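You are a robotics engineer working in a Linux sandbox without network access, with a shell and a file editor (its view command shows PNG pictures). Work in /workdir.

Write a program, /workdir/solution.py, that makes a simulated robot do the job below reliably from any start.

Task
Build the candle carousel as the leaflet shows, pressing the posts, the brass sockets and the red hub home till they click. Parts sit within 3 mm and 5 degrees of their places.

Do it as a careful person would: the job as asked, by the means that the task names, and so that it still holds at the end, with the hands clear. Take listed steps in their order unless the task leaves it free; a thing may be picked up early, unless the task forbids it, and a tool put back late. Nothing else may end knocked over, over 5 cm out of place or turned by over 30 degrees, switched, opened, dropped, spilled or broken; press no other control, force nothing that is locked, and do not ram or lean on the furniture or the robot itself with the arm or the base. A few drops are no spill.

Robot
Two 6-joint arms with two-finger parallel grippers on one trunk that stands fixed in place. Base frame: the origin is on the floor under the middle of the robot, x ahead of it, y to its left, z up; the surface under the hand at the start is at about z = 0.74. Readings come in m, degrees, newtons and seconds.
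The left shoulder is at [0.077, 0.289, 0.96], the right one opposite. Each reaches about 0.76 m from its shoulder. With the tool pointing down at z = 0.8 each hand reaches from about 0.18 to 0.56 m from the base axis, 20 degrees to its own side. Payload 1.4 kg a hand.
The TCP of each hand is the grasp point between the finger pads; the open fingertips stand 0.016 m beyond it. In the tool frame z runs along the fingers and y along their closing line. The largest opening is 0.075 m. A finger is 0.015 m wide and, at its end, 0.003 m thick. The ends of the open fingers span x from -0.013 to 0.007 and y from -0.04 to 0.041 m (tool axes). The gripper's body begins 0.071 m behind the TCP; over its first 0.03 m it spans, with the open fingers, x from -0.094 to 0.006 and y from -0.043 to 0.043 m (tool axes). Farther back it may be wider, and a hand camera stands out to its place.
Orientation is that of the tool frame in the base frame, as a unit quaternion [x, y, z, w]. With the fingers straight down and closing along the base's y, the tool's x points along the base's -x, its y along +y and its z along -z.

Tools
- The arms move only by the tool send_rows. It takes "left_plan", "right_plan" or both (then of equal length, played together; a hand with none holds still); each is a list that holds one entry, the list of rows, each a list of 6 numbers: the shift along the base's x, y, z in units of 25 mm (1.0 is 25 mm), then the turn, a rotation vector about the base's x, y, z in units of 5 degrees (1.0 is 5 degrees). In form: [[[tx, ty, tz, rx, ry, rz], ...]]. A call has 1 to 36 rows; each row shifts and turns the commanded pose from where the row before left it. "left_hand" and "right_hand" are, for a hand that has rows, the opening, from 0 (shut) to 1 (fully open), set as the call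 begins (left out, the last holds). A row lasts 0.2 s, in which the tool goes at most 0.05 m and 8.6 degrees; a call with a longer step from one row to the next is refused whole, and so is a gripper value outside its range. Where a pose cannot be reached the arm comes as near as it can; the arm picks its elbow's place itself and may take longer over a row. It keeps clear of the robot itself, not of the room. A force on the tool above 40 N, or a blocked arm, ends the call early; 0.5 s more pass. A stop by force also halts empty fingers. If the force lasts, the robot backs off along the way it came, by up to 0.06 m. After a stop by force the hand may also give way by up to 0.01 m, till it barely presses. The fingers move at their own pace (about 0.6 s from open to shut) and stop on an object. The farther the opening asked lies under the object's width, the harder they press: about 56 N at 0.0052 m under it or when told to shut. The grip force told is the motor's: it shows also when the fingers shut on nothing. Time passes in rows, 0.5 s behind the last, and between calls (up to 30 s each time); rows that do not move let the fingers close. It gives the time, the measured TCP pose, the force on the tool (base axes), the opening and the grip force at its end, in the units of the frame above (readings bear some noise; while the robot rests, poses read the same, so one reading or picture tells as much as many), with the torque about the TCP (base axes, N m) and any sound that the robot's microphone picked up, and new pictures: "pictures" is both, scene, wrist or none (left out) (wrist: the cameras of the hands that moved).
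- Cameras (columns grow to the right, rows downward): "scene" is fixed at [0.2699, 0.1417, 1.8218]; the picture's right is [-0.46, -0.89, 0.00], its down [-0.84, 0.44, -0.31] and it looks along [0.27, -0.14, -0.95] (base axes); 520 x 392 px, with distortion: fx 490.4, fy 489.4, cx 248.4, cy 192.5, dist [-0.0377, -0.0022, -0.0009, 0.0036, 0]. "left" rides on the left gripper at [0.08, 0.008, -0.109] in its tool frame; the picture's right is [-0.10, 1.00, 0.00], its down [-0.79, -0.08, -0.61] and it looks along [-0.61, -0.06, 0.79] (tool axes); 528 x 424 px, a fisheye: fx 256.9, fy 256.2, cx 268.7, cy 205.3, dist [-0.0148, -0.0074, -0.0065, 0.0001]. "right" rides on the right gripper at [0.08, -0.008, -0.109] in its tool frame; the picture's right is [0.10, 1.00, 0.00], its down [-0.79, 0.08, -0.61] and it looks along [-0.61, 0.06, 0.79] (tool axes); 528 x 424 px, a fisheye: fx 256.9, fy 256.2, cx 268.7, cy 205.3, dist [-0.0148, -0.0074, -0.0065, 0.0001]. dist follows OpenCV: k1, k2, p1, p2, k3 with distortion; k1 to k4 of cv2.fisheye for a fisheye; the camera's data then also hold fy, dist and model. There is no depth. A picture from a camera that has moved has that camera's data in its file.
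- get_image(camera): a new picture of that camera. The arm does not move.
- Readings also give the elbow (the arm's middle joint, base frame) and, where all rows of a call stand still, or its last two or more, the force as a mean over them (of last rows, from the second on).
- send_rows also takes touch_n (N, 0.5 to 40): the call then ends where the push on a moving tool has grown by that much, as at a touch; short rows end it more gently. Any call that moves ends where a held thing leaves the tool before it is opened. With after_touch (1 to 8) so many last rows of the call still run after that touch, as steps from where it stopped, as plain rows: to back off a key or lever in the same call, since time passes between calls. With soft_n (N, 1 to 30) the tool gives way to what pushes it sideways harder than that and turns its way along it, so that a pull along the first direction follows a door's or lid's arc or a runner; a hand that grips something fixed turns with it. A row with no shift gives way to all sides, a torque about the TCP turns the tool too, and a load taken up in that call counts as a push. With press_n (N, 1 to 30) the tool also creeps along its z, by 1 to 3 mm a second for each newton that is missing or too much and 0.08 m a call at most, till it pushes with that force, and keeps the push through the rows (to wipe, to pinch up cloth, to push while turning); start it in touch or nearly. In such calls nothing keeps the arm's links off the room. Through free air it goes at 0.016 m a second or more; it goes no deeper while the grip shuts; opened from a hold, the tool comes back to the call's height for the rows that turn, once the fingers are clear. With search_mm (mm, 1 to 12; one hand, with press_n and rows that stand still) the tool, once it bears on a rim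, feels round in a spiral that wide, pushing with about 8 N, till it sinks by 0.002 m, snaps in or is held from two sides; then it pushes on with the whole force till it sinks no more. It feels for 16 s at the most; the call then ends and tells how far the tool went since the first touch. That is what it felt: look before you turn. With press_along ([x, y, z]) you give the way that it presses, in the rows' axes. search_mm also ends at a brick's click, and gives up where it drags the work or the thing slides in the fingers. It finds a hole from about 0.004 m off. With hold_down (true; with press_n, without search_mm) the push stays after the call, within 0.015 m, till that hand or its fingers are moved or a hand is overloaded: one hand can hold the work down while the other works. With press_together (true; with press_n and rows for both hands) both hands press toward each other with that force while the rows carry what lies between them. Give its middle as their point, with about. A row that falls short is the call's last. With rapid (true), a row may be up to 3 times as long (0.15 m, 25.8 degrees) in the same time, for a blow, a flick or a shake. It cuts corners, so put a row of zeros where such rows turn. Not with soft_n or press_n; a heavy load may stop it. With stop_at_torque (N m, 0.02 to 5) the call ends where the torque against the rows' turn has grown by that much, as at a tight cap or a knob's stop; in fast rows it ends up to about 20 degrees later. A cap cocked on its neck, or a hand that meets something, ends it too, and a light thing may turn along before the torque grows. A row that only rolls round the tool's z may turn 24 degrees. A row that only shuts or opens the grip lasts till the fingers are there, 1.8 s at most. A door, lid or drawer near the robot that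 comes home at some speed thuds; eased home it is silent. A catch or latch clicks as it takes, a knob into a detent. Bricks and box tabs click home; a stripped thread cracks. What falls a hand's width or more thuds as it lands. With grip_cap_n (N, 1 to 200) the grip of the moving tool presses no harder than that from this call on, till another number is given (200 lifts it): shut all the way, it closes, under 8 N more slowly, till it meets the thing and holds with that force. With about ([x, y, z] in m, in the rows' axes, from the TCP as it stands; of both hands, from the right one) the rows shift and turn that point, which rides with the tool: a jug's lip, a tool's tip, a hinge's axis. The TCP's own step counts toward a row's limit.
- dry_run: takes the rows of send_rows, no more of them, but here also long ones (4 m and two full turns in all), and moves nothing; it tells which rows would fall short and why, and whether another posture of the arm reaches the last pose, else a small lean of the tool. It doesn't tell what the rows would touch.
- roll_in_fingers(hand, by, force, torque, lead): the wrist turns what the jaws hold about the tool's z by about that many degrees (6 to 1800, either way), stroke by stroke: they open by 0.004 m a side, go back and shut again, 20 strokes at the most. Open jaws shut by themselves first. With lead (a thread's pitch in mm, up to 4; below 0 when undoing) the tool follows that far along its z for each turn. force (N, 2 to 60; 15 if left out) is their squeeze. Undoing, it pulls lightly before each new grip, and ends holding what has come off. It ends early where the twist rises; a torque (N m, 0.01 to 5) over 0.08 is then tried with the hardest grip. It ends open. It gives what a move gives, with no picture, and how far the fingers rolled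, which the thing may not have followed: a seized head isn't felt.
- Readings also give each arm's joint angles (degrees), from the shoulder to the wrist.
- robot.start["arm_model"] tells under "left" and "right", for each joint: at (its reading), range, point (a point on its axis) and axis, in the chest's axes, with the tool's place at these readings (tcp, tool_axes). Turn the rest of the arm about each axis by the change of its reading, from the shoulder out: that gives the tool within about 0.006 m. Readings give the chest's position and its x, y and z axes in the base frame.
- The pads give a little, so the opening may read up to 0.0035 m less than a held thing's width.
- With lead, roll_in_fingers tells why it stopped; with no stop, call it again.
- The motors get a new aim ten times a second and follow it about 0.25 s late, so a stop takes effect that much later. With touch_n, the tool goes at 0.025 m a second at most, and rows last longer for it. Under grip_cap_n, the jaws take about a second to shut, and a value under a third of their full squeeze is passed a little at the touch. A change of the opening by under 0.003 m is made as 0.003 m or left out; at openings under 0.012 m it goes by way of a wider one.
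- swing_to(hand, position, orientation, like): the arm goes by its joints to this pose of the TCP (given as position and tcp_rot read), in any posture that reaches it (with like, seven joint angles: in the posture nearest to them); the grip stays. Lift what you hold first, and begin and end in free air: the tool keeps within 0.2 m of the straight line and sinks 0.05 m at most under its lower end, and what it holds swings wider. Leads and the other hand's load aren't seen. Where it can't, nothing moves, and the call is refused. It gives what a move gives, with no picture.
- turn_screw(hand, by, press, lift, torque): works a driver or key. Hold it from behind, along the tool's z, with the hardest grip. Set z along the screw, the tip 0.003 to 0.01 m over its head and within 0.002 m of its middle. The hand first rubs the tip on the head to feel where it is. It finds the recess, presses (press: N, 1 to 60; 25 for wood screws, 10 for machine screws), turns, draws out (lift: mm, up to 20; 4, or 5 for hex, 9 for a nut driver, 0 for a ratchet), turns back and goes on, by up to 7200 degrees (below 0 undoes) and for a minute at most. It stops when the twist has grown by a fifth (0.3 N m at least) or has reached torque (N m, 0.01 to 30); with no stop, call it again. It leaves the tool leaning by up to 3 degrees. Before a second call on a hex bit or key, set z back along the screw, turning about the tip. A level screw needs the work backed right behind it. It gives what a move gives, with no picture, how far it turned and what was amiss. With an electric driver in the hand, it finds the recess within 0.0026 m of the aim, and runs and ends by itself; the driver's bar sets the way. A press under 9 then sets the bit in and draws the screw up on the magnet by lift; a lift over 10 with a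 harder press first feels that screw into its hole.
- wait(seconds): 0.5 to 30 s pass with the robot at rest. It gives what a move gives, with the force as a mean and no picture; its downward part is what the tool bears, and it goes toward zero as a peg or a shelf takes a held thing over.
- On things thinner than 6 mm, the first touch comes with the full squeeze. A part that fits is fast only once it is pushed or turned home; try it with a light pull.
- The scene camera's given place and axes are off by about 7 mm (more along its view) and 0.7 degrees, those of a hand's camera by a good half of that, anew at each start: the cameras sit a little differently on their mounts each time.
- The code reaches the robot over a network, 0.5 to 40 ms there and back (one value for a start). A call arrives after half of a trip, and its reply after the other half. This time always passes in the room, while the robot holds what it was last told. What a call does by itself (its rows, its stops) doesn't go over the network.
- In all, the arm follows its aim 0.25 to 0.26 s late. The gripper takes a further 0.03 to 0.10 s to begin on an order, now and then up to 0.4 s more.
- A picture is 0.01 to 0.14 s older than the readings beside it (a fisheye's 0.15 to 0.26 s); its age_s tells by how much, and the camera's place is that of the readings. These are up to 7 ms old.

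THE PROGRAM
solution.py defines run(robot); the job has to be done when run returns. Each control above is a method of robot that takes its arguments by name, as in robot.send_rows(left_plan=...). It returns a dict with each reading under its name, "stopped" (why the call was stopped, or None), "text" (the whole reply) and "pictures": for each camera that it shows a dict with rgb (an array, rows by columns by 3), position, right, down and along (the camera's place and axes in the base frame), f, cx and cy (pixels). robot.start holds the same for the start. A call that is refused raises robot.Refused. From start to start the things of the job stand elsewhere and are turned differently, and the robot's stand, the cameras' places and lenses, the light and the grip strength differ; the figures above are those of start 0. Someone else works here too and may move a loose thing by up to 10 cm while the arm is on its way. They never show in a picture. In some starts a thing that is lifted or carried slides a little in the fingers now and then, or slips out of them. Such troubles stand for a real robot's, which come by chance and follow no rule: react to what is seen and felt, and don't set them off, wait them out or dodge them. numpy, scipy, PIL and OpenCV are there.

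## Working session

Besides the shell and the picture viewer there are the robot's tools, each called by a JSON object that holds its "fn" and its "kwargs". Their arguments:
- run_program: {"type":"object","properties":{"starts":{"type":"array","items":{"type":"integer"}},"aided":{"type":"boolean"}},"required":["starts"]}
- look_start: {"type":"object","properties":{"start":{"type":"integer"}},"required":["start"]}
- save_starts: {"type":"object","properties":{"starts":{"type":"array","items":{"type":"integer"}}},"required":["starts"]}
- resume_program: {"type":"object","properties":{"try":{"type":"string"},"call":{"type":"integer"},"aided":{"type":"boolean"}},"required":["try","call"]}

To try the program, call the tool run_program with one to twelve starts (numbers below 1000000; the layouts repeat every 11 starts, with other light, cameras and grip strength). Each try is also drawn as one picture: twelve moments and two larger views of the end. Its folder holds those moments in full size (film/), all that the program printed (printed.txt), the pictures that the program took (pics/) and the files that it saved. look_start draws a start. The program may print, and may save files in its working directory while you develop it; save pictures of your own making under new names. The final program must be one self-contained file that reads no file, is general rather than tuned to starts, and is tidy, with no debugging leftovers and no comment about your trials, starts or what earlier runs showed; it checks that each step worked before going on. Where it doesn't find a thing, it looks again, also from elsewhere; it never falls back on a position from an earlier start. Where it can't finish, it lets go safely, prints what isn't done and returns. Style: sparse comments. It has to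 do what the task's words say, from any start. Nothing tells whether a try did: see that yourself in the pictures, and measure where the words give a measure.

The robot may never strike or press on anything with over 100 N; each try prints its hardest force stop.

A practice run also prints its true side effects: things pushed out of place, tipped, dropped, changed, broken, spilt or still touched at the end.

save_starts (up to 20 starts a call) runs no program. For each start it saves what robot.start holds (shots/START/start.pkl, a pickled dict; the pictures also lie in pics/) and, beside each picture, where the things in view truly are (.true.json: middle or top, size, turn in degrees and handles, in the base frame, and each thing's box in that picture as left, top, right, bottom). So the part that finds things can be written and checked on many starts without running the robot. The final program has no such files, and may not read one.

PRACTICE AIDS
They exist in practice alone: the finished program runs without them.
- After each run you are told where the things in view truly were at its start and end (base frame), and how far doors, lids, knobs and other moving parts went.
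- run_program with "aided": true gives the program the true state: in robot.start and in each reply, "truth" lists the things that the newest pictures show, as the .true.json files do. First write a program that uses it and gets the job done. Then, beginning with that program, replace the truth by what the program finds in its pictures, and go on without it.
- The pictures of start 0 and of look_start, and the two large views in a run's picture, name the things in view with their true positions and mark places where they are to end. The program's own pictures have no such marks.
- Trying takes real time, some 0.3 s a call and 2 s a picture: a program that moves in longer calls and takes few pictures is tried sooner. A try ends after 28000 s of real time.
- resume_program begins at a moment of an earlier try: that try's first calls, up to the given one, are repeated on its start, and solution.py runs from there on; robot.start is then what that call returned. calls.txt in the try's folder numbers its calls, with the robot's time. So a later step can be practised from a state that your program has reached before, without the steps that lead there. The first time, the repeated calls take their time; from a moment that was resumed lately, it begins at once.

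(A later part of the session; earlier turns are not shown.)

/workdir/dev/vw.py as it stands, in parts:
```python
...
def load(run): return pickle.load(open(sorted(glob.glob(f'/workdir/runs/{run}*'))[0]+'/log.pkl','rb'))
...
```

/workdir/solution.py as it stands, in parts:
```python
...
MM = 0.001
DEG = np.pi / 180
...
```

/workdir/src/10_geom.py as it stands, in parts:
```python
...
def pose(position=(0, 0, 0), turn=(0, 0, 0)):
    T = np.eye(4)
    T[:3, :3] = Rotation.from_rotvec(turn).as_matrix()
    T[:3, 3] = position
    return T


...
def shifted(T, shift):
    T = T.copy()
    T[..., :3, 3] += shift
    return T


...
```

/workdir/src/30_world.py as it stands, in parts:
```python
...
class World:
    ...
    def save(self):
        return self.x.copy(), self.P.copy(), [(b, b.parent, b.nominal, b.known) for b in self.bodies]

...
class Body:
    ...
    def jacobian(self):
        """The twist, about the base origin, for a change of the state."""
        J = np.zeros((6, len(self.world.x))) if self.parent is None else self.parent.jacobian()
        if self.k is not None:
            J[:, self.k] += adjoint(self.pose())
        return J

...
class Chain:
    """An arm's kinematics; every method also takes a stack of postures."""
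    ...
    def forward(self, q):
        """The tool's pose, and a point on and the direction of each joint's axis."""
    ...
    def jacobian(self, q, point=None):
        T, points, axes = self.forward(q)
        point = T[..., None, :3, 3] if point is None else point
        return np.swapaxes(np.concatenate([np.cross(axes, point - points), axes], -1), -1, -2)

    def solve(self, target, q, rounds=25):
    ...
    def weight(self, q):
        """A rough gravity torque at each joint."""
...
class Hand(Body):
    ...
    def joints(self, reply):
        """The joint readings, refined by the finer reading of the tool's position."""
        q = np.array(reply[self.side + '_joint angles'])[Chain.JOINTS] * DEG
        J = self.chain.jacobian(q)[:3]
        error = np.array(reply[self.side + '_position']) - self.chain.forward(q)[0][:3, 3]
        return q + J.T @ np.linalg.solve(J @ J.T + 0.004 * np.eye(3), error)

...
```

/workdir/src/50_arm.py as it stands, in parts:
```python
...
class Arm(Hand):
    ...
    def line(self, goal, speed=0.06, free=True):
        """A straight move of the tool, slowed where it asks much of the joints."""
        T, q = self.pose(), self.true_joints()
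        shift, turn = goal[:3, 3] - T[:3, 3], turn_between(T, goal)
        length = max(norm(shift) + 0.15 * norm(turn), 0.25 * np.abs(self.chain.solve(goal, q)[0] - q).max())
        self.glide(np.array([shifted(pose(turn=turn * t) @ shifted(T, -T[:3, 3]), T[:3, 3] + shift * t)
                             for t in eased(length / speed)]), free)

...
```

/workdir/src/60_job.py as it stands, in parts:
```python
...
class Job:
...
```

```bash
cd /workdir/dev; export OMP_NUM_THREADS=1; cat > t15.py <<'E'
from rp import *
np.set_printoptions(precision=2,suppress=True,linewidth=200)
def chainlog(parts):
    L=[]
    for run,end in parts:
        l=load(sorted(glob.glob(f'/workdir/runs/{run}*'))[0].split('/')[-1]); L+=l[len(L):(end+1 if end else None)]
    return L
def series(L,side):
    class R: start=L[0][2]
    J=Job(R); a=J.arms[side]; st=L[0][2]
    meas=lambda r:pose(r[side+'_position'],Rotation.from_quat(r[side+'_tcp_rot']).as_rotvec())
    C=a.chain.forward(a.joints(st))[0]; out=[]
    for i,(n,k,r) in enumerate(L):
        if n!='send_rows' or side+'_plan' not in k: continue
        for row in k[side+'_plan'][0]:
            C=shifted(pose(turn=np.array(row[3:])*5*DEG)@shifted(C,-C[:3,3]),C[:3,3]+np.array(row[:3])*0.025)
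        q=a.joints(r)
        if r.get('stopped'): C=a.chain.forward(q)[0]
        qc=a.chain.solve(C,q)[0]; Jq=a.chain.jacobian(q)
        out.append(dict(i=i,q=q,dq=qc-q,J=Jq,F=np.array(r[side+'_contact_force']),M=np.array(r[side+'_moment']),n=len(k[side+'_plan'][0]),dm=(a.chain.forward(np.array(r[side+'_joint angles'])[Chain.JOINTS]*DEG)[0][:3,3]-r[side+'_position'])*1000))
    return out
if __name__=='__main__':
    L=chainlog([('018_start4',359),('019',399),('020',608),('022',None)]); S=series(L,'left'); K=np.array([80,80,80,10,10,10])
    for s in S[::6]+S[-28:]:
        t=K*s['dq']; F=-np.linalg.pinv(s['J'][:3].T)@t; W=-np.linalg.solve(s['J'].T,t)
        print(s['i'],s['n'],'el %.0f'%(s['q'][2]/DEG),'dq',s['dq']/DEG,'F',s['F'],F,'M',s['M'],W[3:])
E
python3 t15.py
```

```text
1 17 el 110 dq [-0.7  -0.99  0.83 -1.11  0.88 -1.07] F [3.9 1.1 2.8] [ 4.12 -0.97 -1.41] M [-0.1  -0.01  0.07] [-0.83  2.24  0.08]
72 15 el 127 dq [ 0.5   1.32 -1.16 -1.72  1.19  0.82] F [-2.5  3.5  1.5] [-6.7   8.96  5.82] M [ 0.08  0.06 -0.12] [-0.98 -0.69 -0.25]
102 6 el 95 dq [-0.04  1.32  1.42 -1.75  0.18  0.14] F [-0.3  0.7  3.1] [-0.13 -0.07  4.02] M [ 0.03  0.08 -0.01] [ 0.65  2.37 -0.1 ]
109 8 el 92 dq [-0.04 -2.51 -1.28  0.46  0.14  0.06] F [ 0.2  0.1 -3.7] [ 3.6  -1.07 -7.8 ] M [ 0.01 -0.09 -0.02] [-0.23 -0.72 -0.02]
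121 3 el 90 dq [-0.1  -0.28  0.01 -0.84 -0.13  0.05] F [ 1.  -0.6 -0.6] [ 0.28 -0.54 -0.73] M [-0.01  0.04 -0.01] [0.41 0.38 0.02]
128 1 el 95 dq [-0.15 -0.22  0.11 -0.86 -0.25  0.07] F [-0.2 -1.   1. ] [ 0.33 -0.71 -0.6 ] M [0.04 0.04 0.04] [0.51 0.44 0.04]
199 27 el 133 dq [ 0.24  1.33  0.98 -1.77 -1.51 -0.96] F [0.7 0.6 1.9] [-1.58  2.    5.33] M [0.04 0.09 0.07] [ 1.17  1.29 -0.02]
414 10 el 119 dq [ 0.64  1.31 -1.19  1.4  -1.18 -0.94] F [-5.2  1.8  0.8] [-3.11  6.72  5.65] M [ 0.03 -0.08  0.07] [-1.61 -2.75  2.75]
563 22 el 97 dq [-0.45  1.79 -1.41 -1.1   1.47  1.16] F [-6.8 -1.1  1.4] [-8.97 -2.06  7.3 ] M [-0.04  0.05 -0.12] [ 0.39 -3.88 -0.16]
572 8 el 95 dq [ 0.04 -2.19 -1.37  0.98  0.27  0.03] F [-0.5  0.2 -3.9] [ 1.45  0.17 -7.34] M [-0.01 -0.11  0.  ] [ 0.02 -1.3  -0.01]
585 5 el 54 dq [-0.2   1.6  -1.57  1.1  -1.18  0.67] F [-7.2  6.1 -3.6] [-5.34  3.9   2.31] M [ 0.02 -0.15  0.  ] [-5.76 -7.63  0.41]
594 3 el 57 dq [-0.3  -0.33 -0.55 -0.03  0.02 -0.08] F [ 0.9 -2.6  0.2] [-0.88 -0.22 -1.19] M [-0.04  0.03  0.06] [-0.73 -1.11  0.1 ]
600 18 el 57 dq [-0.22 -1.01 -0.53 -0.25  0.3  -0.07] F [-1.1  0.4 -3.3] [ 0.29 -0.98 -2.81] M [-0.05  0.01 -0.02] [0.08 0.05 0.  ]
606 8 el 52 dq [-0.18  1.41 -0.6   0.78  0.2  -0.03] F [-7.4  6.1 -3.7] [-3.46  2.22  2.65] M [-0.06 -0.07  0.  ] [-3.47 -4.37  0.24]
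616 7 el 138 dq [ 0.05  1.32  1.01 -1.72 -0.95  0.88] F [ 0.8 -0.2  3.5] [-1.26  0.76  7.02] M [ 0.12  0.05 -0.02] [0.5  1.22 0.11]
623 1 el 138 dq [ 0.06 -0.28 -0.06 -0.22  0.33 -0.02] F [ 0.5  0.7 -0.9] [ 0.63 -0.07 -1.55] M [-0.04  0.02  0.  ] [-0.03  0.14 -0.01]
631 16 el 37 dq [ 0.42  0.83  0.39  0.37 -1.07 -0.68] F [-3.5  3.6 -1.7] [0.01 1.32 2.07] M [ 0.01 -0.07  0.09] [-0.28 -0.28  0.16]
643 6 el 34 dq [ 0.03  0.62 -0.07  0.53  0.11  0.85] F [-6.4  5.8 -4.7] [-0.89  0.82  1.2 ] M [-0.06 -0.11  0.01] [-1.93 -2.44 -0.14]
652 3 el 39 dq [-0.   -1.03  0.43 -0.27 -0.06  0.04] F [ 2.5 -1.5  0.5] [ 2.45 -1.96 -1.79] M [-0.01 -0.02 -0.02] [3.61 4.51 0.  ]
659 18 el 49 dq [-0.04 -2.66  2.42 -2.33  0.17  0.83] F [ 8.4 -5.5  2.6] [ 8.36 -6.83 -4.02] M [ 0.1   0.11 -0.09] [10.9  13.55 -0.22]
668 1 el 35 dq [ 0.02 -0.85  1.14 -0.67  0.17  0.03] F [-0.1  0.4 -1.8] [ 3.08 -2.41 -0.63] M [-0.01  0.    0.02] [ 7.23  9.12 -0.08]
675 19 el 72 dq [ 0.56  1.6  -1.02  1.41  1.28  0.66] F [-4.9  5.5 -1.7] [-4.47  4.55  2.83] M [-0.06  0.01 -0.07] [-3.03 -3.97 -3.2 ]
682 15 el 141 dq [-0.43 -1.3   1.11 -1.71 -1.26 -0.82] F [ 4.5 -3.  -0.9] [ 6.53 -2.71 -7.3 ] M [0.03 0.1  0.09] [1.51 2.82 0.76]
691 3 el 143 dq [ 0.   -0.04 -0.1  -0.47  0.07  0.13] F [ 1.1  0.6 -1.2] [-0.35  0.07  0.02] M [ 0.    0.05 -0.02] [-0.01  0.01 -0.03]
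700 20 el 35 dq [ 0.63  1.35 -0.67  1.   -1.26 -0.71] F [-6.3  4.7 -6.7] [-2.12  3.6   1.57] M [-0.06 -0.09  0.08] [-6.02 -7.97  1.13]
709 3 el 30 dq [-0.01  0.74  1.01 -0.02 -0.07  0.01] F [-7.1  5.4 -3.7] [ 0.25 -0.2   2.47] M [-0.06 -0.08 -0.01] [ 3.99  4.63 -0.46]
718 8 el 30 dq [0.08 1.01 0.26 0.28 1.47 0.89] F [-7.   6.  -3.2] [-1.09  1.02  2.31] M [-0.08 -0.04 -0.07] [-1.73 -1.72 -0.11]
725 17 el 37 dq [ 0.17 -2.46  1.05 -1.35  1.45  0.14] F [ 9.5 -6.8  3.3] [ 5.52 -4.2  -4.21] M [-0.01  0.12 -0.03] [ 9.61 12.06 -1.53]
733 3 el 30 dq [-0.03  0.09  0.94 -0.07 -0.1   0.02] F [-4.7  4.1 -3.6] [ 1.2  -1.06  1.17] M [-0.06 -0.06  0.  ] [ 5.6   6.48 -0.72]
700 20 el 35 dq [ 0.63  1.35 -0.67  1.   -1.26 -0.71] F [-6.3  4.7 -6.7] [-2.12  3.6   1.57] M [-0.06 -0.09  0.08] [-6.02 -7.97  1.13]
701 6 el 37 dq [ 0.51  1.93 -0.41 -0.7   1.15  0.71] F [-2.   2.9  1. ] [-3.64  4.43  3.65] M [ 0.05  0.1  -0.1 ] [-5.75 -6.29  0.38]
703 4 el 37 dq [ 0.59  1.63 -0.31  0.15  1.36 -0.47] F [-4.7  5.3 -3.1] [-2.49  3.67  3.16] M [-0.09  0.    0.01] [-5.26 -5.46  0.44]
706 3 el 34 dq [ 0.09  0.19  1.4  -0.39 -0.01 -0.08] F [-6.5  4.7 -3.8] [ 1.9  -1.29  1.68] M [-0.02 -0.08  0.03] [ 6.36  7.5  -0.85]
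707 3 el 33 dq [ 0.02  0.13  1.   -1.06  0.09  0.02] F [ 2.8 -2.1  2. ] [ 0.91 -0.7   1.23] M [ 0.07  0.03 -0.02] [ 5.31  6.25 -0.71]
708 3 el 32 dq [-0.02  0.25 -0.06 -0.54 -0.06  0.01] F [-2.1  0.  -0.9] [-0.78  0.6   0.45] M [0.02 0.01 0.  ] [-0.73 -0.9   0.1 ]
709 3 el 30 dq [-0.01  0.74  1.01 -0.02 -0.07  0.01] F [-7.1  5.4 -3.7] [ 0.25 -0.2   2.47] M [-0.06 -0.08 -0.01] [ 3.99  4.63 -0.46]
710 3 el 28 dq [ 0.03  0.24  0.24 -0.33 -0.02  0.02] F [-1.6  0.3 -0.7] [-0.15  0.22  0.71] M [ 0.01 -0.03 -0.03] [ 1.02  1.2  -0.13]
711 3 el 27 dq [ 0.03  0.69 -0.11  0.15  0.19  0.01] F [-5.9  4.5 -4.7] [-1.24  1.1   1.19] M [ 0.01 -0.02  0.01] [-3.41 -3.95  0.42]
712 3 el 24 dq [-0.03 -0.93  1.95 -1.31 -0.    0.01] F [ 3.1 -3.3  1.3] [ 3.67 -3.11  0.32] M [ 0.02  0.03 -0.01] [24.8  29.02 -3.21]
714 13 el 36 dq [ 0.04  1.1  -0.31 -1.02  1.14  0.92] F [-3.1  2.9 -0.6] [-2.81  2.34  2.1 ] M [ 0.01  0.08 -0.1 ] [-3.43 -3.88  0.16]
715 4 el 39 dq [ 0.02 -1.99  0.4  -1.09  0.13  0.05] F [ 8.9 -6.8  3.5] [ 3.66 -3.   -3.82] M [ 0.06  0.1  -0.02] [ 5.72  6.91 -0.83]
718 8 el 30 dq [0.08 1.01 0.26 0.28 1.47 0.89] F [-7.   6.  -3.2] [-1.09  1.02  2.31] M [-0.08 -0.04 -0.07] [-1.73 -1.72 -0.11]
719 8 el 37 dq [ 0.15 -2.36  0.95 -1.43  1.38  0.13] F [ 8.5 -6.5  3.6] [ 5.09 -3.91 -4.08] M [ 0.04  0.12 -0.02] [ 9.29 11.65 -1.45]
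721 6 el 36 dq [-0.06  1.37  0.15  0.49  0.11  0.02] F [-6.1  4.9 -1.4] [-1.94  1.44  2.98] M [-0.04 -0.04  0.02] [-2.44 -2.98  0.34]
722 18 el 36 dq [ 0.03 -0.25  0.4  -0.16  0.38  0.03] F [-5.   4.1 -1.9] [ 1.05 -0.81 -0.18] M [-0.07 -0.07  0.03] [ 2.35  2.91 -0.4 ]
723 7 el 34 dq [-0.04  0.14  1.02 -0.22 -0.09  0.03] F [-6.2  3.7 -2.8] [ 1.28 -1.17  1.21] M [-0.04 -0.06  0.04] [ 4.7   5.45 -0.64]
724 11 el 21 dq [ 0.01  0.76  0.92  0.27 -0.02  0.08] F [-5.7  3.  -1.5] [ 0.22 -0.13  2.39] M [-0.04 -0.04  0.02] [ 6.89  7.98 -0.96]
725 17 el 37 dq [ 0.17 -2.46  1.05 -1.35  1.45  0.14] F [ 9.5 -6.8  3.3] [ 5.52 -4.2  -4.21] M [-0.01  0.12 -0.03] [ 9.61 12.06 -1.53]
728 3 el 37 dq [ 0.01 -0.07  0.06  0.31  0.09  0.01] F [-6.4  4.5 -3.8] [ 0.37 -0.27 -0.1 ] M [-0.03 -0.05  0.  ] [ 0.25  0.34 -0.05]
729 3 el 37 dq [-0.01 -0.35  0.28  0.07 -0.11  0.02] F [-4.8  3.6 -4.6] [ 1.09 -0.92 -0.47] M [-0.02 -0.04  0.  ] [ 1.93  2.26 -0.26]
730 3 el 35 dq [-0.07 -0.3   1.14 -0.21 -0.09  0.02] F [-2.4  2.2 -1.3] [ 2.21 -2.01  0.46] M [-0.05 -0.03  0.03] [ 6.05  7.07 -0.81]
731 3 el 33 dq [-0.01  0.04  1.76 -0.57 -0.1   0.02] F [-8.   5.4 -3.7] [ 2.46 -2.04  1.81] M [-0.03 -0.09 -0.01] [ 9.15 10.69 -1.22]
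732 3 el 31 dq [ 0.    0.07  1.23 -0.44 -0.11  0.02] F [-6.7  4.8 -3. ] [ 1.6  -1.28  1.4 ] M [-0.03 -0.06 -0.02] [ 6.94  8.09 -0.91]
733 3 el 30 dq [-0.03  0.09  0.94 -0.07 -0.1   0.02] F [-4.7  4.1 -3.6] [ 1.2  -1.06  1.17] M [-0.06 -0.06  0.  ] [ 5.6   6.48 -0.72]
734 3 el 28 dq [-0.01  0.23  0.46  0.09 -0.11  0.02] F [-5.8  4.  -4. ] [ 0.3  -0.27  0.92] M [-0.05 -0.05  0.02] [ 2.3   2.63 -0.28]
735 36 el 27 dq [0.03 1.12 1.23 0.45 0.02 0.02] F [ 5.2 -3.5  7.8] [ 0.35 -0.19  3.37] M [0.21 0.13 0.04] [ 4.71  5.55 -0.66]
736 18 el 26 dq [-0.02 -0.6   1.44 -0.83  0.5   0.02] F [-0.2 -0.1  0.4] [ 2.73 -2.37  0.05] M [-0.01  0.05  0.03] [14.86 17.65 -2.39]
```

```bash
cd /workdir/dev; export OMP_NUM_THREADS=1; cat > t16.py <<'E'
from t15 import *
from scipy.optimize import least_squares
L=chainlog([('018_start4',359),('019',399),('020',608),('022',None)])
def pred(s,off,K,lam,lam2):
    J=s['J']; t=K*(s['dq']+np.linalg.solve(J,off)); Jv,Jw=J[:3],J[3:]
    F=-np.linalg.solve(Jv@Jv.T+lam**2*np.eye(3),Jv@t); M=-np.linalg.solve(Jw@Jw.T+lam2**2*np.eye(3),Jw@(t+Jv.T@F)); return F,M
for side in ('left','right'):
  S=series(L,side); print(side,len(S))
  for a in range(0,len(S)-15,30):
    P=S[a:a+30]
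    def res(p):
        out=[]
        for s in P:
            F,M=pred(s,np.r_[p[:3]*MM,p[3:6]*DEG],np.array([80,80,80,10,10,10]),p[6],p[7]); out+=[*(F-s['F'])/0.4,*(M-s['M'])/0.03]
        return np.array(out)
    f=least_squares(res,[0,0,0,0,0,0,0.02,0.02],loss='soft_l1'); r=res(f.x).reshape(-1,6)
    print(P[0]['i'],P[-1]['i'],f.x,'rms',1.48*np.median(abs(r),0)*[.4,.4,.4,.03,.03,.03])
E
python3 t16.py
```

```text
left 172
1 127 [-7.18  0.15 -4.01 -0.1   2.3  -0.01  0.19  6.1 ] rms [0.8  0.77 1.37 0.06 0.07 0.03]
128 583 [ 0.2  -1.11 -1.48 -0.41 -0.06  0.86  0.29  7.26] rms [1.04 0.43 1.03 0.06 0.12 0.08]
585 622 [ 0.21  2.13  0.43  0.83 -0.16 -0.3   0.16  1.91] rms [1.82 0.95 1.35 0.05 0.04 0.04]
623 667 [ 0.45  1.5  -1.22  0.4   0.15  0.35 -0.    1.53] rms [3.22 2.04 4.82 0.04 0.04 0.02]
668 708 [ 9.04 12.29  4.08  3.89 -3.16  3.04  0.18  5.64] rms [1.28 1.13 1.53 0.05 0.07 0.03]
709 736 [ 18.65 -11.77  20.58  -3.85  -5.63   0.06  -0.     1.67] rms [5.25 4.08 3.93 0.06 0.07 0.03]
right 371
2 48 [-0.13  0.75  0.46  0.6   0.02 -0.36  0.22  2.08] rms [1.09 0.66 1.01 0.05 0.06 0.04]
49 92 [-0.07 -0.34 -1.14 -0.23  0.33 -0.29  0.21  1.64] rms [1.28 0.59 1.88 0.04 0.08 0.03]
111 169 [  -4.39    6.82   -3.16    2.66    2.27    0.07    0.27 2788.3 ] rms [1.09 0.74 0.97 0.04 0.07 0.04]
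173 213 [ 1.35  1.24  1.27  0.33 -0.23 -0.41  0.23  2.21] rms [0.61 0.72 0.74 0.04 0.07 0.04]
214 256 [-1.04  3.33 -0.94  0.68  0.7   0.19  0.23  3.28] rms [0.53 0.8  0.6  0.04 0.07 0.07]
257 301 [ 1.46  1.49  0.2   0.03 -0.09 -0.26  0.23  2.96] rms [1.16 0.64 1.79 0.04 0.06 0.05]
302 342 [-5.99  2.68 -6.    0.17  1.96 -0.1   0.22  3.21] rms [2.07 0.61 2.14 0.03 0.04 0.03]
344 380 [ 1.39  2.02  0.61 -0.07 -0.2   0.1   0.22  2.17] rms [0.88 0.66 0.63 0.03 0.03 0.04]
382 424 [ 3.49  1.74  0.84  0.09 -0.51 -0.39  0.19  1.25] rms [0.96 0.84 1.   0.07 0.06 0.04]
425 465 [ 8.79  2.87  3.85  0.07 -1.92 -0.29  0.21  2.09] rms [0.99 0.71 1.17 0.02 0.06 0.02]
466 509 [ 0.27  1.52 -0.47 -0.06  0.19 -0.42  0.22  1.69] rms [0.72 0.67 0.79 0.04 0.06 0.04]
510 549 [-2.05  3.43  0.97  0.18  1.17 -0.63  0.23  3.28] rms [1.03 0.45 0.89 0.04 0.05 0.04]
```

```bash
cd /workdir/dev; export OMP_NUM_THREADS=1; cat > t16.py <<'E'
from t15 import *
from scipy.optimize import least_squares
L=chainlog([('018_start4',359),('019',399),('020',608),('022',None)])
S=[series(l,side) for side in ('left','right') for l in (L,load('018_start6'))]
pairs=[(a,b) for s in S for a,b in zip(s,s[1:]) if abs(a['q']-b['q']).max()<5*DEG and b['n']<12 and a['q'][2]>45*DEG]
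print(len(pairs))
def wB(J,t,p):
    w=np.array([p[2],1,1,p[3],p[4],p[5]]); A=J*w; return -np.linalg.solve(A@A.T+np.diag([p[0]**2]*3+[p[1]**2]*3),A@(t*w))
def wA(J,t,p):
    w=np.array([p[2],1,1,p[3],p[4],p[5]]); Jv,Jw=J[:3]*w,J[3:]*w; t=t*w
    F=-np.linalg.solve(Jv@Jv.T+p[0]**2*np.eye(3),Jv@t); return np.r_[F,-np.linalg.solve(Jw@Jw.T+p[1]**2*np.eye(3),Jw@(t+Jv.T@F))]
for f in (wA,wB):
  for free in (0,1):
    def res(p):
        K=np.array([80,80,80,10,10,10])*(p[6:] if free else 1)
        return np.concatenate([(f(b['J'],K*b['dq'],p)-f(a['J'],K*a['dq'],p)-np.r_[b['F']-a['F'],b['M']-a['M']])/[.5,.5,.5,.03,.03,.03] for a,b in pairs])
    s=least_squares(res,[0.05,1,1,1,1,1]+[1]*6*free,loss='soft_l1',max_nfev=30); r=res(s.x).reshape(-1,6)
    print(f.__name__,s.x,s.cost,1.48*np.median(abs(r),0)*[.5,.5,.5,.03,.03,.03])
E
python3 t16.py
```

```text
612
wA [0.22 1.56 0.52 1.31 1.12 1.47] 4933.297998177211 [1.48 1.04 1.23 0.05 0.06 0.03]
wA [0.13 0.08 0.   0.52 0.03 0.04 0.74 0.58 0.85 6.02 4.42 1.62] 4324.463916109247 [1.45 0.97 1.25 0.04 0.05 0.03]
wB [0.23 2.08 0.65 1.39 1.45 1.87] 4814.220166892378 [1.44 1.04 1.21 0.05 0.06 0.03]
wB [-0.    0.45  0.54  0.13  0.16  0.2   0.38  0.44  0.46  7.47  3.94  2.58] 4153.208620680308 [1.3  1.   1.32 0.04 0.05 0.03]
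```

```bash
cd /workdir/dev; export OMP_NUM_THREADS=1; cat > t17.py <<'E'
from t15 import *
L=chainlog([('018_start4',359),('019',399),('020',608),('022',None)])
S=series(L,'left'); prev=None
for s in S:
    if 580<s['i']<624 or s['i']>=700: print(s['i'],s['n'],'el %.0f'%(s['q'][2]/DEG),'moved',(s['q']-prev['q'])/DEG,'K dq',s['dq']*[80,80,80,10,10,10],'tau',-s['J'].T@np.r_[s['F'],s['M']])
    prev=s
E
python3 t17.py | cut -c1-190 | awk 'NR%1==0' | tail -52
```

```text
595 3 el 57 moved [-0.01 -0.02  0.05 -0.03 -0.1   0.  ] K dq [-0.36 -0.48 -0.8  -0.01  0.01 -0.01] tau [-0.25 -0.72 -0.83 -0.51  0.09 -0.05]
596 3 el 57 moved [ 0.    0.   -0.06  0.03 -0.   -0.  ] K dq [-0.38 -0.51 -0.64 -0.02  0.01 -0.01] tau [ 0.06 -0.39  0.06  0.32  0.   -0.  ]
597 3 el 57 moved [-0.02  0.02 -0.02 -0.24 -0.09 -0.  ] K dq [-0.34 -0.53 -0.7   0.03  0.02 -0.01] tau [ 0.35 -0.6  -0.61 -0.33 -0.09 -0.02]
598 3 el 57 moved [-0.01 -0.01  0.02  0.12  0.   -0.  ] K dq [-0.37 -0.49 -0.76  0.01  0.02 -0.01] tau [-0.56 -1.12 -1.15 -0.64  0.18 -0.09]
599 7 el 57 moved [-0.05  0.57  0.19 -0.1  -0.12  0.  ] K dq [-0.3   2.5  -0.8   0.01  0.04 -0.01] tau [-0.26  0.   -0.54 -0.65  0.15 -0.11]
600 18 el 57 moved [-0.04  1.07  0.06  0.22 -0.19 -0.  ] K dq [-0.31 -1.41 -0.74 -0.04  0.05 -0.01] tau [-0.22 -1.64 -1.29 -0.49  0.09 -0.02]
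601 11 el 62 moved [ 0.39 -1.95  4.7  -4.88  0.8   0.4 ] K dq [ 0.29 -2.69  1.98 -0.31  0.19  0.16] tau [0.09 1.79 3.06 2.27 0.05 0.07]
602 15 el 62 moved [-0.19  0.01  0.16  0.06 -0.1  -0.1 ] K dq [-0.11 -0.64 -0.74 -0.02  0.04  0.  ] tau [-0.39 -1.17 -1.53 -1.02  0.12 -0.01]
603 19 el 62 moved [-0.09 -0.04  0.32 -0.16 -0.1   0.  ] K dq [-0.24 -0.58 -0.95  0.01  0.04 -0.01] tau [-0.22 -1.77 -2.2  -1.37  0.1  -0.11]
604 1 el 62 moved [-0.01  0.04 -0.1   0.08  0.   -0.  ] K dq [-0.36 -0.7  -0.36 -0.03  0.02 -0.01] tau [-0.37 -1.01 -1.08 -0.58  0.15 -0.09]
605 1 el 62 moved [-0.05 -0.01 -0.01 -0.01 -0.12  0.  ] K dq [-0.3  -0.68 -0.34 -0.03  0.04 -0.01] tau [-0.04 -0.34 -0.34 -0.2   0.01 -0.05]
606 8 el 52 moved [  0.02   0.74 -10.06   8.63  -0.     0.  ] K dq [-0.25  1.96 -0.83  0.14  0.04 -0.01] tau [ 0.05 -1.52 -2.84 -2.42 -0.02 -0.01]
609 1 el 52 moved [-0.07 -0.31 -0.25 -0.15  0.02 -0.01] K dq [-0.28  0.04 -0.02 -0.    0.02 -0.01] tau [-0.34 -0.65 -1.13 -0.93  0.11 -0.09]
610 1 el 52 moved [-0.02  0.02 -0.07  0.03 -0.03  0.01] K dq [-0.25  0.01  0.07 -0.01  0.02 -0.01] tau [ 0.02  0.02 -0.07 -0.09 -0.   -0.  ]
611 5 el 74 moved [ -2.28 -23.25  22.47   1.4   -0.37  -1.31] K dq [-0.61 -2.5   1.4   0.09 -0.19 -0.07] tau [-0.34  0.84  1.92  1.48  0.08 -0.08]
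612 15 el 135 moved [-11.13 -10.67  60.42 -46.8   16.81  29.  ] K dq [-0.39 -2.02  1.53 -0.3   0.26  0.18] tau [-0.61  0.01  1.2   0.8   0.36 -0.05]
614 6 el 136 moved [-0.81  7.    1.41 -8.59 -0.34 -1.29] K dq [-0.64  1.64  1.39 -0.29 -0.16 -0.1 ] tau [-0.53  0.62  0.32 -0.02  0.17 -0.08]
616 7 el 138 moved [ 0.15  4.03  1.67 -5.73 -0.08  0.5 ] K dq [ 0.08  1.85  1.42 -0.3  -0.17  0.15] tau [ 0.01  1.15  1.09  0.38 -0.15  0.07]
618 3 el 138 moved [ 0.13  0.89 -0.08 -0.85  0.28  0.01] K dq [-0.03 -1.15  0.02  0.04  0.   -0.  ] tau [ 0.17 -0.06  0.67  0.45 -0.03 -0.01]
619 3 el 138 moved [ 0.05 -1.14  0.64  0.01  0.02 -0.  ] K dq [ 0.08  0.69 -0.74 -0.02  0.05 -0.  ] tau [ 0.03 -0.54 -1.34 -0.72  0.    0.09]
620 3 el 138 moved [-0.02  0.6  -0.28 -0.39  0.01 -0.  ] K dq [ 0.18 -0.6   0.08 -0.    0.05 -0.  ] tau [ 0.04 -0.39 -0.11  0.    0.03  0.02]
621 3 el 138 moved [ 0.02  0.03 -0.01  0.01 -0.   -0.  ] K dq [ 0.13 -0.42 -0.02 -0.01  0.05 -0.  ] tau [ 0.17 -0.42 -0.31 -0.07 -0.04  0.01]
622 3 el 138 moved [-0.03 -0.09  0.06  0.44  0.01 -0.01] K dq [ 0.19 -0.26 -0.18 -0.08  0.05 -0.  ] tau [ 0.08  0.08  0.37  0.19 -0.02 -0.02]
623 1 el 138 moved [ 0.05  0.   -0.01 -0.   -0.03  0.01] K dq [ 0.08 -0.39 -0.08 -0.04  0.06 -0.  ] tau [ 0.28 -0.26 -0.15 -0.04 -0.08  0.01]
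700 20 el 35 moved [  16.62   28.65 -109.36   77.68  -19.    -28.  ] K dq [ 0.88  1.89 -0.94  0.18 -0.22 -0.12] tau [ 0.22 -1.83 -2.57 -2.34 -0.15 -0.11]
701 6 el 37 moved [  5.36  13.93   2.18 -13.85   2.11   3.49] K dq [ 0.71  2.69 -0.57 -0.12  0.2   0.12] tau [ 0.44  0.56 -0.23 -0.75 -0.06  0.07]
703 4 el 37 moved [ 0.14  1.11 -0.49 -0.09 -0.01 -0.9 ] K dq [ 0.82  2.28 -0.43  0.03  0.24 -0.08] tau [ 0.63 -1.38 -1.99 -1.8  -0.14 -0.05]
706 3 el 34 moved [-0.13  0.02 -2.13  0.72 -0.49  0.1 ] K dq [ 0.13  0.27  1.96 -0.07 -0.   -0.01] tau [-0.25 -1.62 -2.27 -2.09  0.03 -0.08]
707 3 el 33 moved [-0.05  0.13 -1.83  1.83  0.12 -0.01] K dq [ 0.03  0.18  1.39 -0.19  0.02  0.  ] tau [ 0.07  0.83  1.04  0.91 -0.04  0.06]
708 3 el 32 moved [-0.01  0.07 -0.88  1.15  0.2   0.  ] K dq [-0.03  0.35 -0.08 -0.1  -0.01  0.  ] tau [-0.74 -0.41 -0.52 -0.48  0.21 -0.07]
709 3 el 30 moved [-0.03 -0.39 -2.01  0.28  0.08  0.01] K dq [-0.01  1.04  1.41 -0.   -0.01  0.  ] tau [-0.19 -1.29 -2.12 -2.25  0.05 -0.06]
710 3 el 28 moved [-0.06  0.2  -1.42  1.27 -0.08 -0.01] K dq [ 0.04  0.33  0.34 -0.06 -0.    0.  ] tau [-0.46 -0.25 -0.37 -0.37  0.13 -0.  ]
711 3 el 27 moved [-0.06 -0.17 -1.21  0.87 -0.41  0.  ] K dq [ 0.04  0.96 -0.15  0.03  0.03  0.  ] tau [-0.13 -1.92 -2.28 -2.12  0.   -0.06]
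712 3 el 24 moved [-0.    1.52 -3.43  2.4   0.1   0.  ] K dq [-0.04 -1.3   2.72 -0.23 -0.    0.  ] tau [-0.34  0.3   0.8   1.08  0.1   0.01]
714 13 el 36 moved [ 0.08 -1.21 12.75 -7.76  0.31  0.5 ] K dq [ 0.05  1.54 -0.44 -0.18  0.2   0.16] tau [ 0.06 -0.26 -0.88 -1.07  0.05  0.03]
715 4 el 39 moved [-0.01 -0.98  2.67 -2.52 -0.2   0.  ] K dq [ 0.03 -2.77  0.56 -0.19  0.02  0.01] tau [ 0.19  1.45  2.75  2.72 -0.04  0.09]
718 8 el 30 moved [ 0.01  2.52 -8.84  6.03  0.2   0.1 ] K dq [0.12 1.41 0.37 0.05 0.26 0.15] tau [ 0.05 -1.21 -2.11 -2.29  0.04 -0.01]
719 8 el 37 moved [-0.07 -1.56  6.5  -4.36  0.09 -0.1 ] K dq [ 0.21 -3.29  1.33 -0.25  0.24  0.02] tau [ 0.17  1.49  2.64  2.62 -0.01  0.07]
721 6 el 36 moved [ 0.03  0.68 -0.31 -0.57 -0.2  -0.  ] K dq [-0.08  1.91  0.21  0.09  0.02  0.  ] tau [-0.02 -0.49 -1.55 -1.82  0.02 -0.07]
722 18 el 36 moved [-0.07  0.32 -0.71  0.14 -0.48 -0.  ] K dq [ 0.05 -0.35  0.56 -0.03  0.07  0.  ] tau [ 0.03 -0.75 -1.47 -1.53 -0.   -0.06]
723 7 el 34 moved [ 0.01 -0.53 -1.4   0.23 -0.    0.  ] K dq [-0.06  0.2   1.43 -0.04 -0.02  0.  ] tau [-0.56 -1.16 -1.83 -1.8   0.15 -0.12]
724 11 el 21 moved [  0.04   4.59 -12.99   7.74  -0.01   0.  ] K dq [ 0.02  1.06  1.28  0.05 -0.    0.01] tau [-0.71 -0.38 -1.05 -1.49  0.22 -0.12]
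725 17 el 37 moved [-0.05 -5.43 15.99 -7.99  0.61 -0.  ] K dq [ 0.24 -3.43  1.46 -0.24  0.25  0.02] tau [ 0.38  1.32  2.71  2.84 -0.04  0.08]
728 3 el 37 moved [-0.05 -0.31 -0.26 -0.15 -0.42  0.01] K dq [ 0.02 -0.1   0.08  0.05  0.02  0.  ] tau [-0.32 -1.71 -2.34 -2.06  0.07 -0.07]
729 3 el 37 moved [-0.02 -0.01 -0.52  0.38  0.01 -0.  ] K dq [-0.02 -0.49  0.39  0.01 -0.02  0.  ] tau [-0.14 -2.2  -2.36 -1.76  0.   -0.04]
730 3 el 35 moved [ 0.04 -0.05 -1.41  0.64 -0.01  0.  ] K dq [-0.1  -0.41  1.6  -0.04 -0.02  0.  ] tau [ 0.13 -0.5  -0.81 -0.8  -0.03 -0.04]
731 3 el 33 moved [-0.02 -0.34 -2.11  1.22  0.   -0.  ] K dq [-0.02  0.06  2.46 -0.1  -0.02  0.  ] tau [-0.5  -1.33 -2.32 -2.41  0.13 -0.07]
732 3 el 31 moved [-0.04 -0.28 -1.74  1.17  0.01 -0.  ] K dq [ 0.    0.1   1.72 -0.08 -0.02  0.  ] tau [-0.31 -0.97 -1.85 -2.05  0.09 -0.05]
733 3 el 30 moved [-0.   -0.21 -1.62  0.88  0.   -0.  ] K dq [-0.05  0.13  1.31 -0.01 -0.02  0.  ] tau [ 0.11 -1.35 -1.77 -1.67 -0.04 -0.03]
734 3 el 28 moved [-0.02 -0.25 -1.32  0.81  0.   -0.  ] K dq [-0.02  0.32  0.64  0.02 -0.02  0.  ] tau [-0.3  -1.45 -1.94 -1.9   0.08 -0.09]
735 36 el 27 moved [-0.06  7.32 -1.18 -0.58 -0.11  0.  ] K dq [0.04 1.56 1.72 0.08 0.   0.  ] tau [ 0.36  3.87  3.16  1.94 -0.12  0.05]
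736 18 el 26 moved [-0.01  0.7  -1.6   0.8  -0.6  -0.  ] K dq [-0.03 -0.84  2.   -0.15  0.09  0.  ] tau [-0.09  0.19  0.09 -0.02  0.05 -0.06]
```

```bash
cd /workdir/dev; export OMP_NUM_THREADS=1; cat > t16.py <<'E'
from t15 import *
from scipy.optimize import least_squares
L=chainlog([('018_start4',359),('019',399),('020',608),('022',None)])
S=[series(l,side) for side in ('left','right') for l in (L,load('018_start6'))]
pairs=[(a,b) for s in S for a,b in zip(s,s[1:]) if abs(a['q']-b['q']).max()<5*DEG and b['n']<12 and a['q'][2]>45*DEG]
Ja,Jb,da,db,dF=[np.array(x) for x in zip(*[(a['J'],b['J'],a['dq'],b['dq'],b['F']-a['F']) for a,b in pairs])]
def wB(J,t,p):
    w=np.array([1,1,1,p[2],p[2],p[2]]); A=J*w; return -np.linalg.solve(A@A.transpose(0,2,1)+np.diag([p[0]**2]*3+[p[1]**2]*3),A@(t*w)[...,None])[:,:3,0]
for free in (0,1):
  for p0 in ([0.05,0.05,1],[0.02,0.3,3]):
    def res(p):
        K=np.array([80,80,80,10,10,10])*(p[3:] if free else 1)
        return ((wB(Jb,K*db,p)-wB(Ja,K*da,p)-dF)/.5).ravel()
    s=least_squares(res,p0+[1]*6*free,loss='soft_l1'); r=res(s.x).reshape(-1,3)
    print(s.x,s.cost,1.48*np.median(abs(r),0)*.5)
# still-arm noise
print('noise',np.std([b['F']-a['F'] for a,b in pairs if abs(a['dq']-b['dq']).max()<0.08*DEG],0))
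E
python3 t16.py
```

```text
[-0.21  0.    0.86] 2945.7597025591576 [1.36 1.06 1.16]
[0.21 0.   0.86] 2945.759702327719 [1.36 1.06 1.16]
[0.   0.2  1.44 0.34 0.42 0.4  0.34 0.45 0.13] 2408.305130450633 [1.22 0.96 0.93]
[-0.    0.21  2.27  0.34  0.42  0.4   0.29  0.44  0.15] 2409.1024763715827 [1.22 0.96 0.94]
noise [1.51 0.78 0.82]
```

```bash
cd /workdir/dev; export OMP_NUM_THREADS=1; cat > t18.py <<'E'
from t15 import *
def plot(ax,pts,xr,yr,title):
    im=np.full((300,520,3),255,np.uint8)
    f=lambda x,y:(int((x-xr[0])/(xr[1]-xr[0])*519),int(299-(y-yr[0])/(yr[1]-yr[0])*299))
    for y in range(int(yr[0]),int(yr[1])+1): cv2.line(im,f(xr[0],y),f(xr[1],y),(200,200,200) if y else (0,0,0))
    for x,y,c in pts: cv2.circle(im,f(x,y),2,c,-1)
    cv2.putText(im,f'{title} x:{xr}',(5,15),0,0.5,(0,0,0)); ax.append(im)
if __name__=='__main__':
  ax=[]
  L=chainlog([('018_start4',359),('019',399),('020',608),('022',None)])
  for l,side in ((L,'left'),(L,'right'),(load('018_start6'),'right')):
    S=series(l,side)
    for j in (1,2,3):
        pts=[(b['q'][2]/DEG,b['dq'][j]/DEG,(255,0,0) if b['q'][j]>a['q'][j] else (0,0,255)) for a,b in zip(S,S[1:]) if 1.5*DEG<abs(b['q'][j]-a['q'][j]) and 3<b['n']]
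        plot(ax,pts,(15,155),(-3.5,3.5),f'{side} j{j+1}')
  Image.fromarray(np.vstack([np.hstack(ax[i:i+3]) for i in (0,3,6)])).save('/workdir/view/a.png')
E
python3 t18.py
```

```text
(no output)
```

View /workdir/view/a.png

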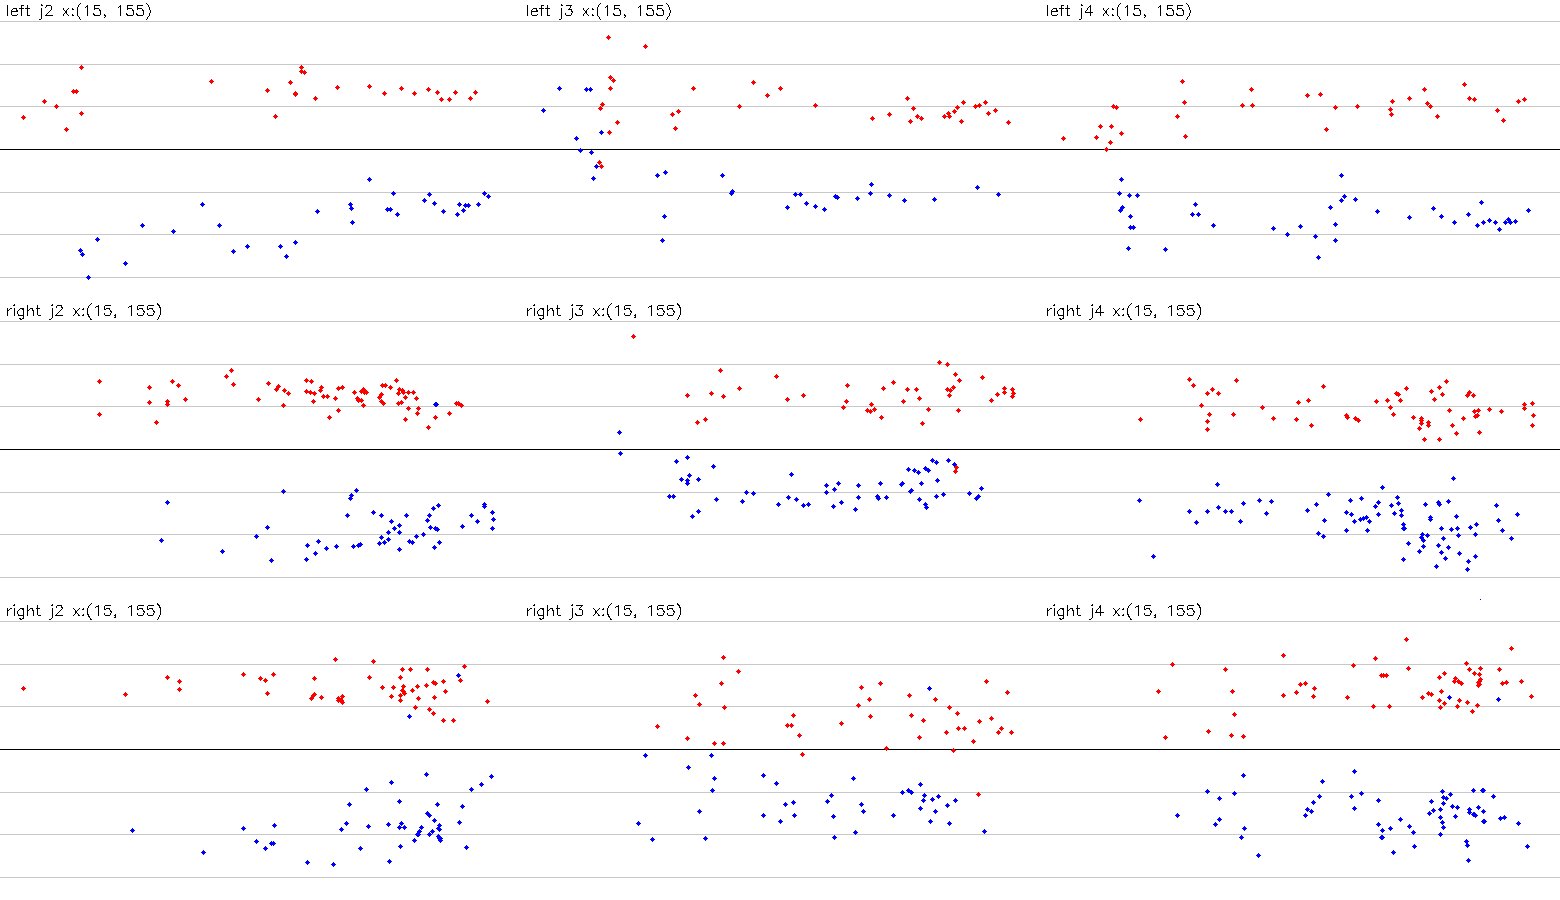

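```bash
cd /workdir/dev; export OMP_NUM_THREADS=1; cat > t19.py <<'E'
from t15 import *
import t15
def slid(L,side,mod):
    class R: start=L[0][2]
    J=Job(R); a=J.arms[side]; C=a.chain.forward(a.joints(L[0][2]))[0]; out=[]; q0=a.joints(L[0][2]); qc0=q0
    for i,(n,k,r) in enumerate(L):
        if n!='send_rows' or side+'_plan' not in k: continue
        rows=mod(np.array(k[side+'_plan'][0])); Cs=[]
        for row in rows:
            C=shifted(pose(turn=row[3:]*5*DEG)@shifted(C,-C[:3,3]),C[:3,3]+row[:3]*0.025); Cs.append(C)
        q=a.joints(r)
        if r.get('stopped'): break
        qc=a.chain.solve(C,q)[0]
        nxt=L[i+1][0] if i+1<len(L) else ''
        if len(rows)>5 and not np.abs(rows[-1]).max()>1e-9 and a.chain.forward(q)[0][2,3]>0.805 and q[2]>50*DEG:
            qm=a.chain.solve(Cs[-5],q)[0]
            out.append((i,q,qc-q,np.sign(qc-qm)*(abs(qc-qm)>0.8*DEG)*(abs(q-q0)>1.5*DEG),a.chain.jacobian(q),a.chain.weight(q)))
        q0=q
    return out
def fit(sets,win):
    rows=[];y=[];nb=0;js=[];blocks=[]
    for S in sets:
        for i,q,dq,s,J,w in S:
            Ji=np.linalg.inv(J)*np.r_[[MM]*3,[0.2*DEG]*3]/DEG
            for j in np.flatnonzero(s):
                f=np.zeros(18); f[j]=s[j]; f[6+j]=s[j]*abs(w[j]); f[12+j]=w[j]; rows.append(f); y.append(dq[j]/DEG); js.append(j); blocks.append((nb+i//win,Ji[j]))
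        nb=blocks[-1][0]+1
    A=np.zeros((len(y),18+6*nb)); A[:,:18]=rows
    for r,(b,Ji) in enumerate(blocks): A[r,18+6*b:24+6*b]=Ji
    x=np.linalg.solve(A.T@A+np.diag([1e-4]*6+[0.02]*12+[0.003]*6*nb),A.T@y); res=y-A@x; js=np.array(js)
    return x,np.array([1.48*np.median(abs(res[js==j])) for j in range(6)])
if __name__=='__main__':
  Ls=[load(f'018_start{s}') for s in (4,5,6,7,8)]
  for name,mod in [('exact',lambda r:r),('round2',lambda r:r.round(2)),('round3',lambda r:r.round(3))]:
    sets=[slid(L,side,mod) for L in Ls for side in ('left','right')]
    for win in (2000,60):
        x,rms=fit(sets,win); print(name,win,rms)
    if name=='exact': print(x[:18].reshape(3,6)); print(x[18:].reshape(-1,6)[9:18])
E
python3 t19.py
```

```text
exact 2000 [0.16 0.23 0.31 0.36 0.24 0.23]
exact 60 [0.16 0.17 0.22 0.27 0.19 0.17]
[[ 0.41  0.45  0.67  1.24  1.12  0.87]
 [ 0.    0.13  0.08  0.2   0.2   0.15]
 [ 0.   -0.03 -0.03 -0.21 -0.21 -0.07]]
[[-0.46  0.09  1.17 -0.29 -1.12  1.36]
 [-0.09 -1.52  0.42 -0.3  -0.75  0.02]
 [-0.77 -1.62 -0.34  0.6  -0.51  1.45]
 [-1.23 -0.95  1.21 -0.1  -1.16  1.56]
 [-0.83 -1.83  1.33  0.2  -1.73 -0.28]
 [ 0.47  0.39  0.38 -0.24 -0.18 -0.28]
 [-0.06  0.31  0.8  -0.56 -0.15 -0.35]
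 [ 1.3   0.93  1.99 -0.13 -2.55 -1.65]
 [-0.64  0.47  0.37  1.06 -1.04  1.35]]
round2 2000 [0.27 0.31 0.42 0.54 0.3  0.35]
round2 60 [0.15 0.19 0.25 0.32 0.22 0.22]
round3 2000 [0.16 0.23 0.3  0.35 0.26 0.25]
round3 60 [0.15 0.16 0.23 0.27 0.19 0.17]
```

```bash
cd /workdir/dev; export OMP_NUM_THREADS=1; cat > t20.py <<'E'
from t19 import *
from t18 import plot
L4=chainlog([('018_start4',359),('019',399),('020',608),('022',None)])
Ls=[load(f'018_start{s}') for s in (4,5,6,7,8)]+[load(f'017_start{s}') for s in (0,1,2,3)]
A0=np.array([0.41,0.45,0.67,1.24,1.12,0.87]);B0=np.array([0,.13,.08,.2,.2,.15]);C0=np.array([0,-.03,-.03,-.21,-.21,-.07])
ax=[]
for k,L in enumerate(Ls):
  for side in ('right','left'):
    S=slid(L,side,lambda r:r)
    if len(S)<25: continue
    A=[];y=[];js=[];ii=[];el=[]
    for i,q,dq,s,J,w in S:
        Ji=np.linalg.inv(J)*np.r_[[MM]*3,[DEG]*3]/DEG
        for j in np.flatnonzero(s):
            f=np.zeros(18); fr=s[j]*(A0[j]+B0[j]*abs(w[j])); f[j]=fr; f[6+j]=w[j]; f[12:]=Ji[j]; A.append(f); y.append(dq[j]/DEG-fr-C0[j]*w[j]); js.append(j); ii.append(i); el.append(q[2]/DEG)
    A,y,js=map(np.array,(A,y,js)); x=np.linalg.solve(A.T@A/0.04+np.diag(1/np.array([.3]*6+[.01,.06,.06,.2,.3,.3]+[3]*3+[.5]*3)**2),A.T@y/0.04); res=y-A@x
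    print(k,side,len(S),'scale',x[:6],'c',x[7:11],'off',x[12:],'rms',np.array([1.48*np.median(abs(res[js==j])) for j in range(6)]))
    if side=='right' and k in (0,2,3):
        for j in (1,2,3): plot(ax,[(i,r,(255,0,0) if a[j]>0 else (0,0,255)) for i,r,jj,a in zip(ii,res,js,A) if jj==j],(0,620),(-1.5,1.5),f'{k} j{j+1}')
Image.fromarray(np.vstack([np.hstack(ax[i:i+3]) for i in (0,3,6)])).save('/workdir/view/a.png')
E
python3 t20.py
```

```text
0 right 59 scale [ 0.03 -0.02  0.04 -0.09 -0.02 -0.06] c [ 0.   -0.   -0.02 -0.44] off [-0.7  -1.27  0.26  0.01 -0.04  0.08] rms [0.17 0.17 0.26 0.36 0.22 0.36]
0 left 25 scale [ 0.09  0.02 -0.11 -0.09  0.1  -0.08] c [-0.01 -0.02 -0.05 -0.1 ] off [-0.57  0.49 -0.92  0.06  0.12  0.01] rms [0.11 0.23 0.14 0.21 0.19 0.2 ]
1 right 44 scale [-0.13 -0.05  0.06 -0.    0.1   0.1 ] c [ 0.03 -0.04  0.32  0.04] off [ 0.51 -1.18 -0.5  -0.07 -0.38 -0.19] rms [0.19 0.22 0.31 0.38 0.14 0.19]
2 right 71 scale [-0.08  0.03 -0.05 -0.    0.1   0.08] c [-0.01 -0.02  0.03 -0.28] off [-1.08  0.84 -0.98 -0.12  0.25  0.03] rms [0.19 0.32 0.52 0.38 0.3  0.31]
3 right 45 scale [ 0.21 -0.02  0.03 -0.03 -0.16  0.19] c [ 0.02  0.03  0.04 -0.02] off [ 0.59  0.04  1.14  0.07 -0.3   0.06] rms [0.13 0.15 0.26 0.34 0.14 0.15]
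4 right 38 scale [-0.16 -0.11 -0.06  0.05 -0.25 -0.  ] c [ 0.   -0.01  0.09  0.16] off [-0.3  -1.16 -0.36  0.01  0.04  0.02] rms [0.16 0.19 0.26 0.34 0.16 0.21]
5 right 48 scale [-0.27 -0.    0.08  0.14 -0.13  0.14] c [ 0.02 -0.02  0.15  0.23] off [ 0.53  0.36  0.67  0.07 -0.11 -0.1 ] rms [0.16 0.19 0.24 0.31 0.2  0.12]
6 right 40 scale [-0.11 -0.06 -0.03 -0.2   0.08  0.24] c [-0.01  0.07 -0.17 -0.06] off [ 1.01 -1.33  0.97 -0.12 -0.07  0.06] rms [0.25 0.23 0.2  0.28 0.21 0.2 ]
7 right 62 scale [-0.15  0.01  0.05 -0.05  0.03  0.21] c [-0.03  0.01  0.4  -0.03] off [ 1.69  1.4   0.85  0.13 -0.21  0.23] rms [0.18 0.24 0.5  0.25 0.21 0.26]
8 right 57 scale [ 0.02  0.01 -0.09 -0.09 -0.02 -0.07] c [ 0.01  0.02 -0.17 -0.28] off [-0.28  0.5   0.28 -0.03  0.09 -0.03] rms [0.14 0.2  0.23 0.32 0.18 0.23]
```

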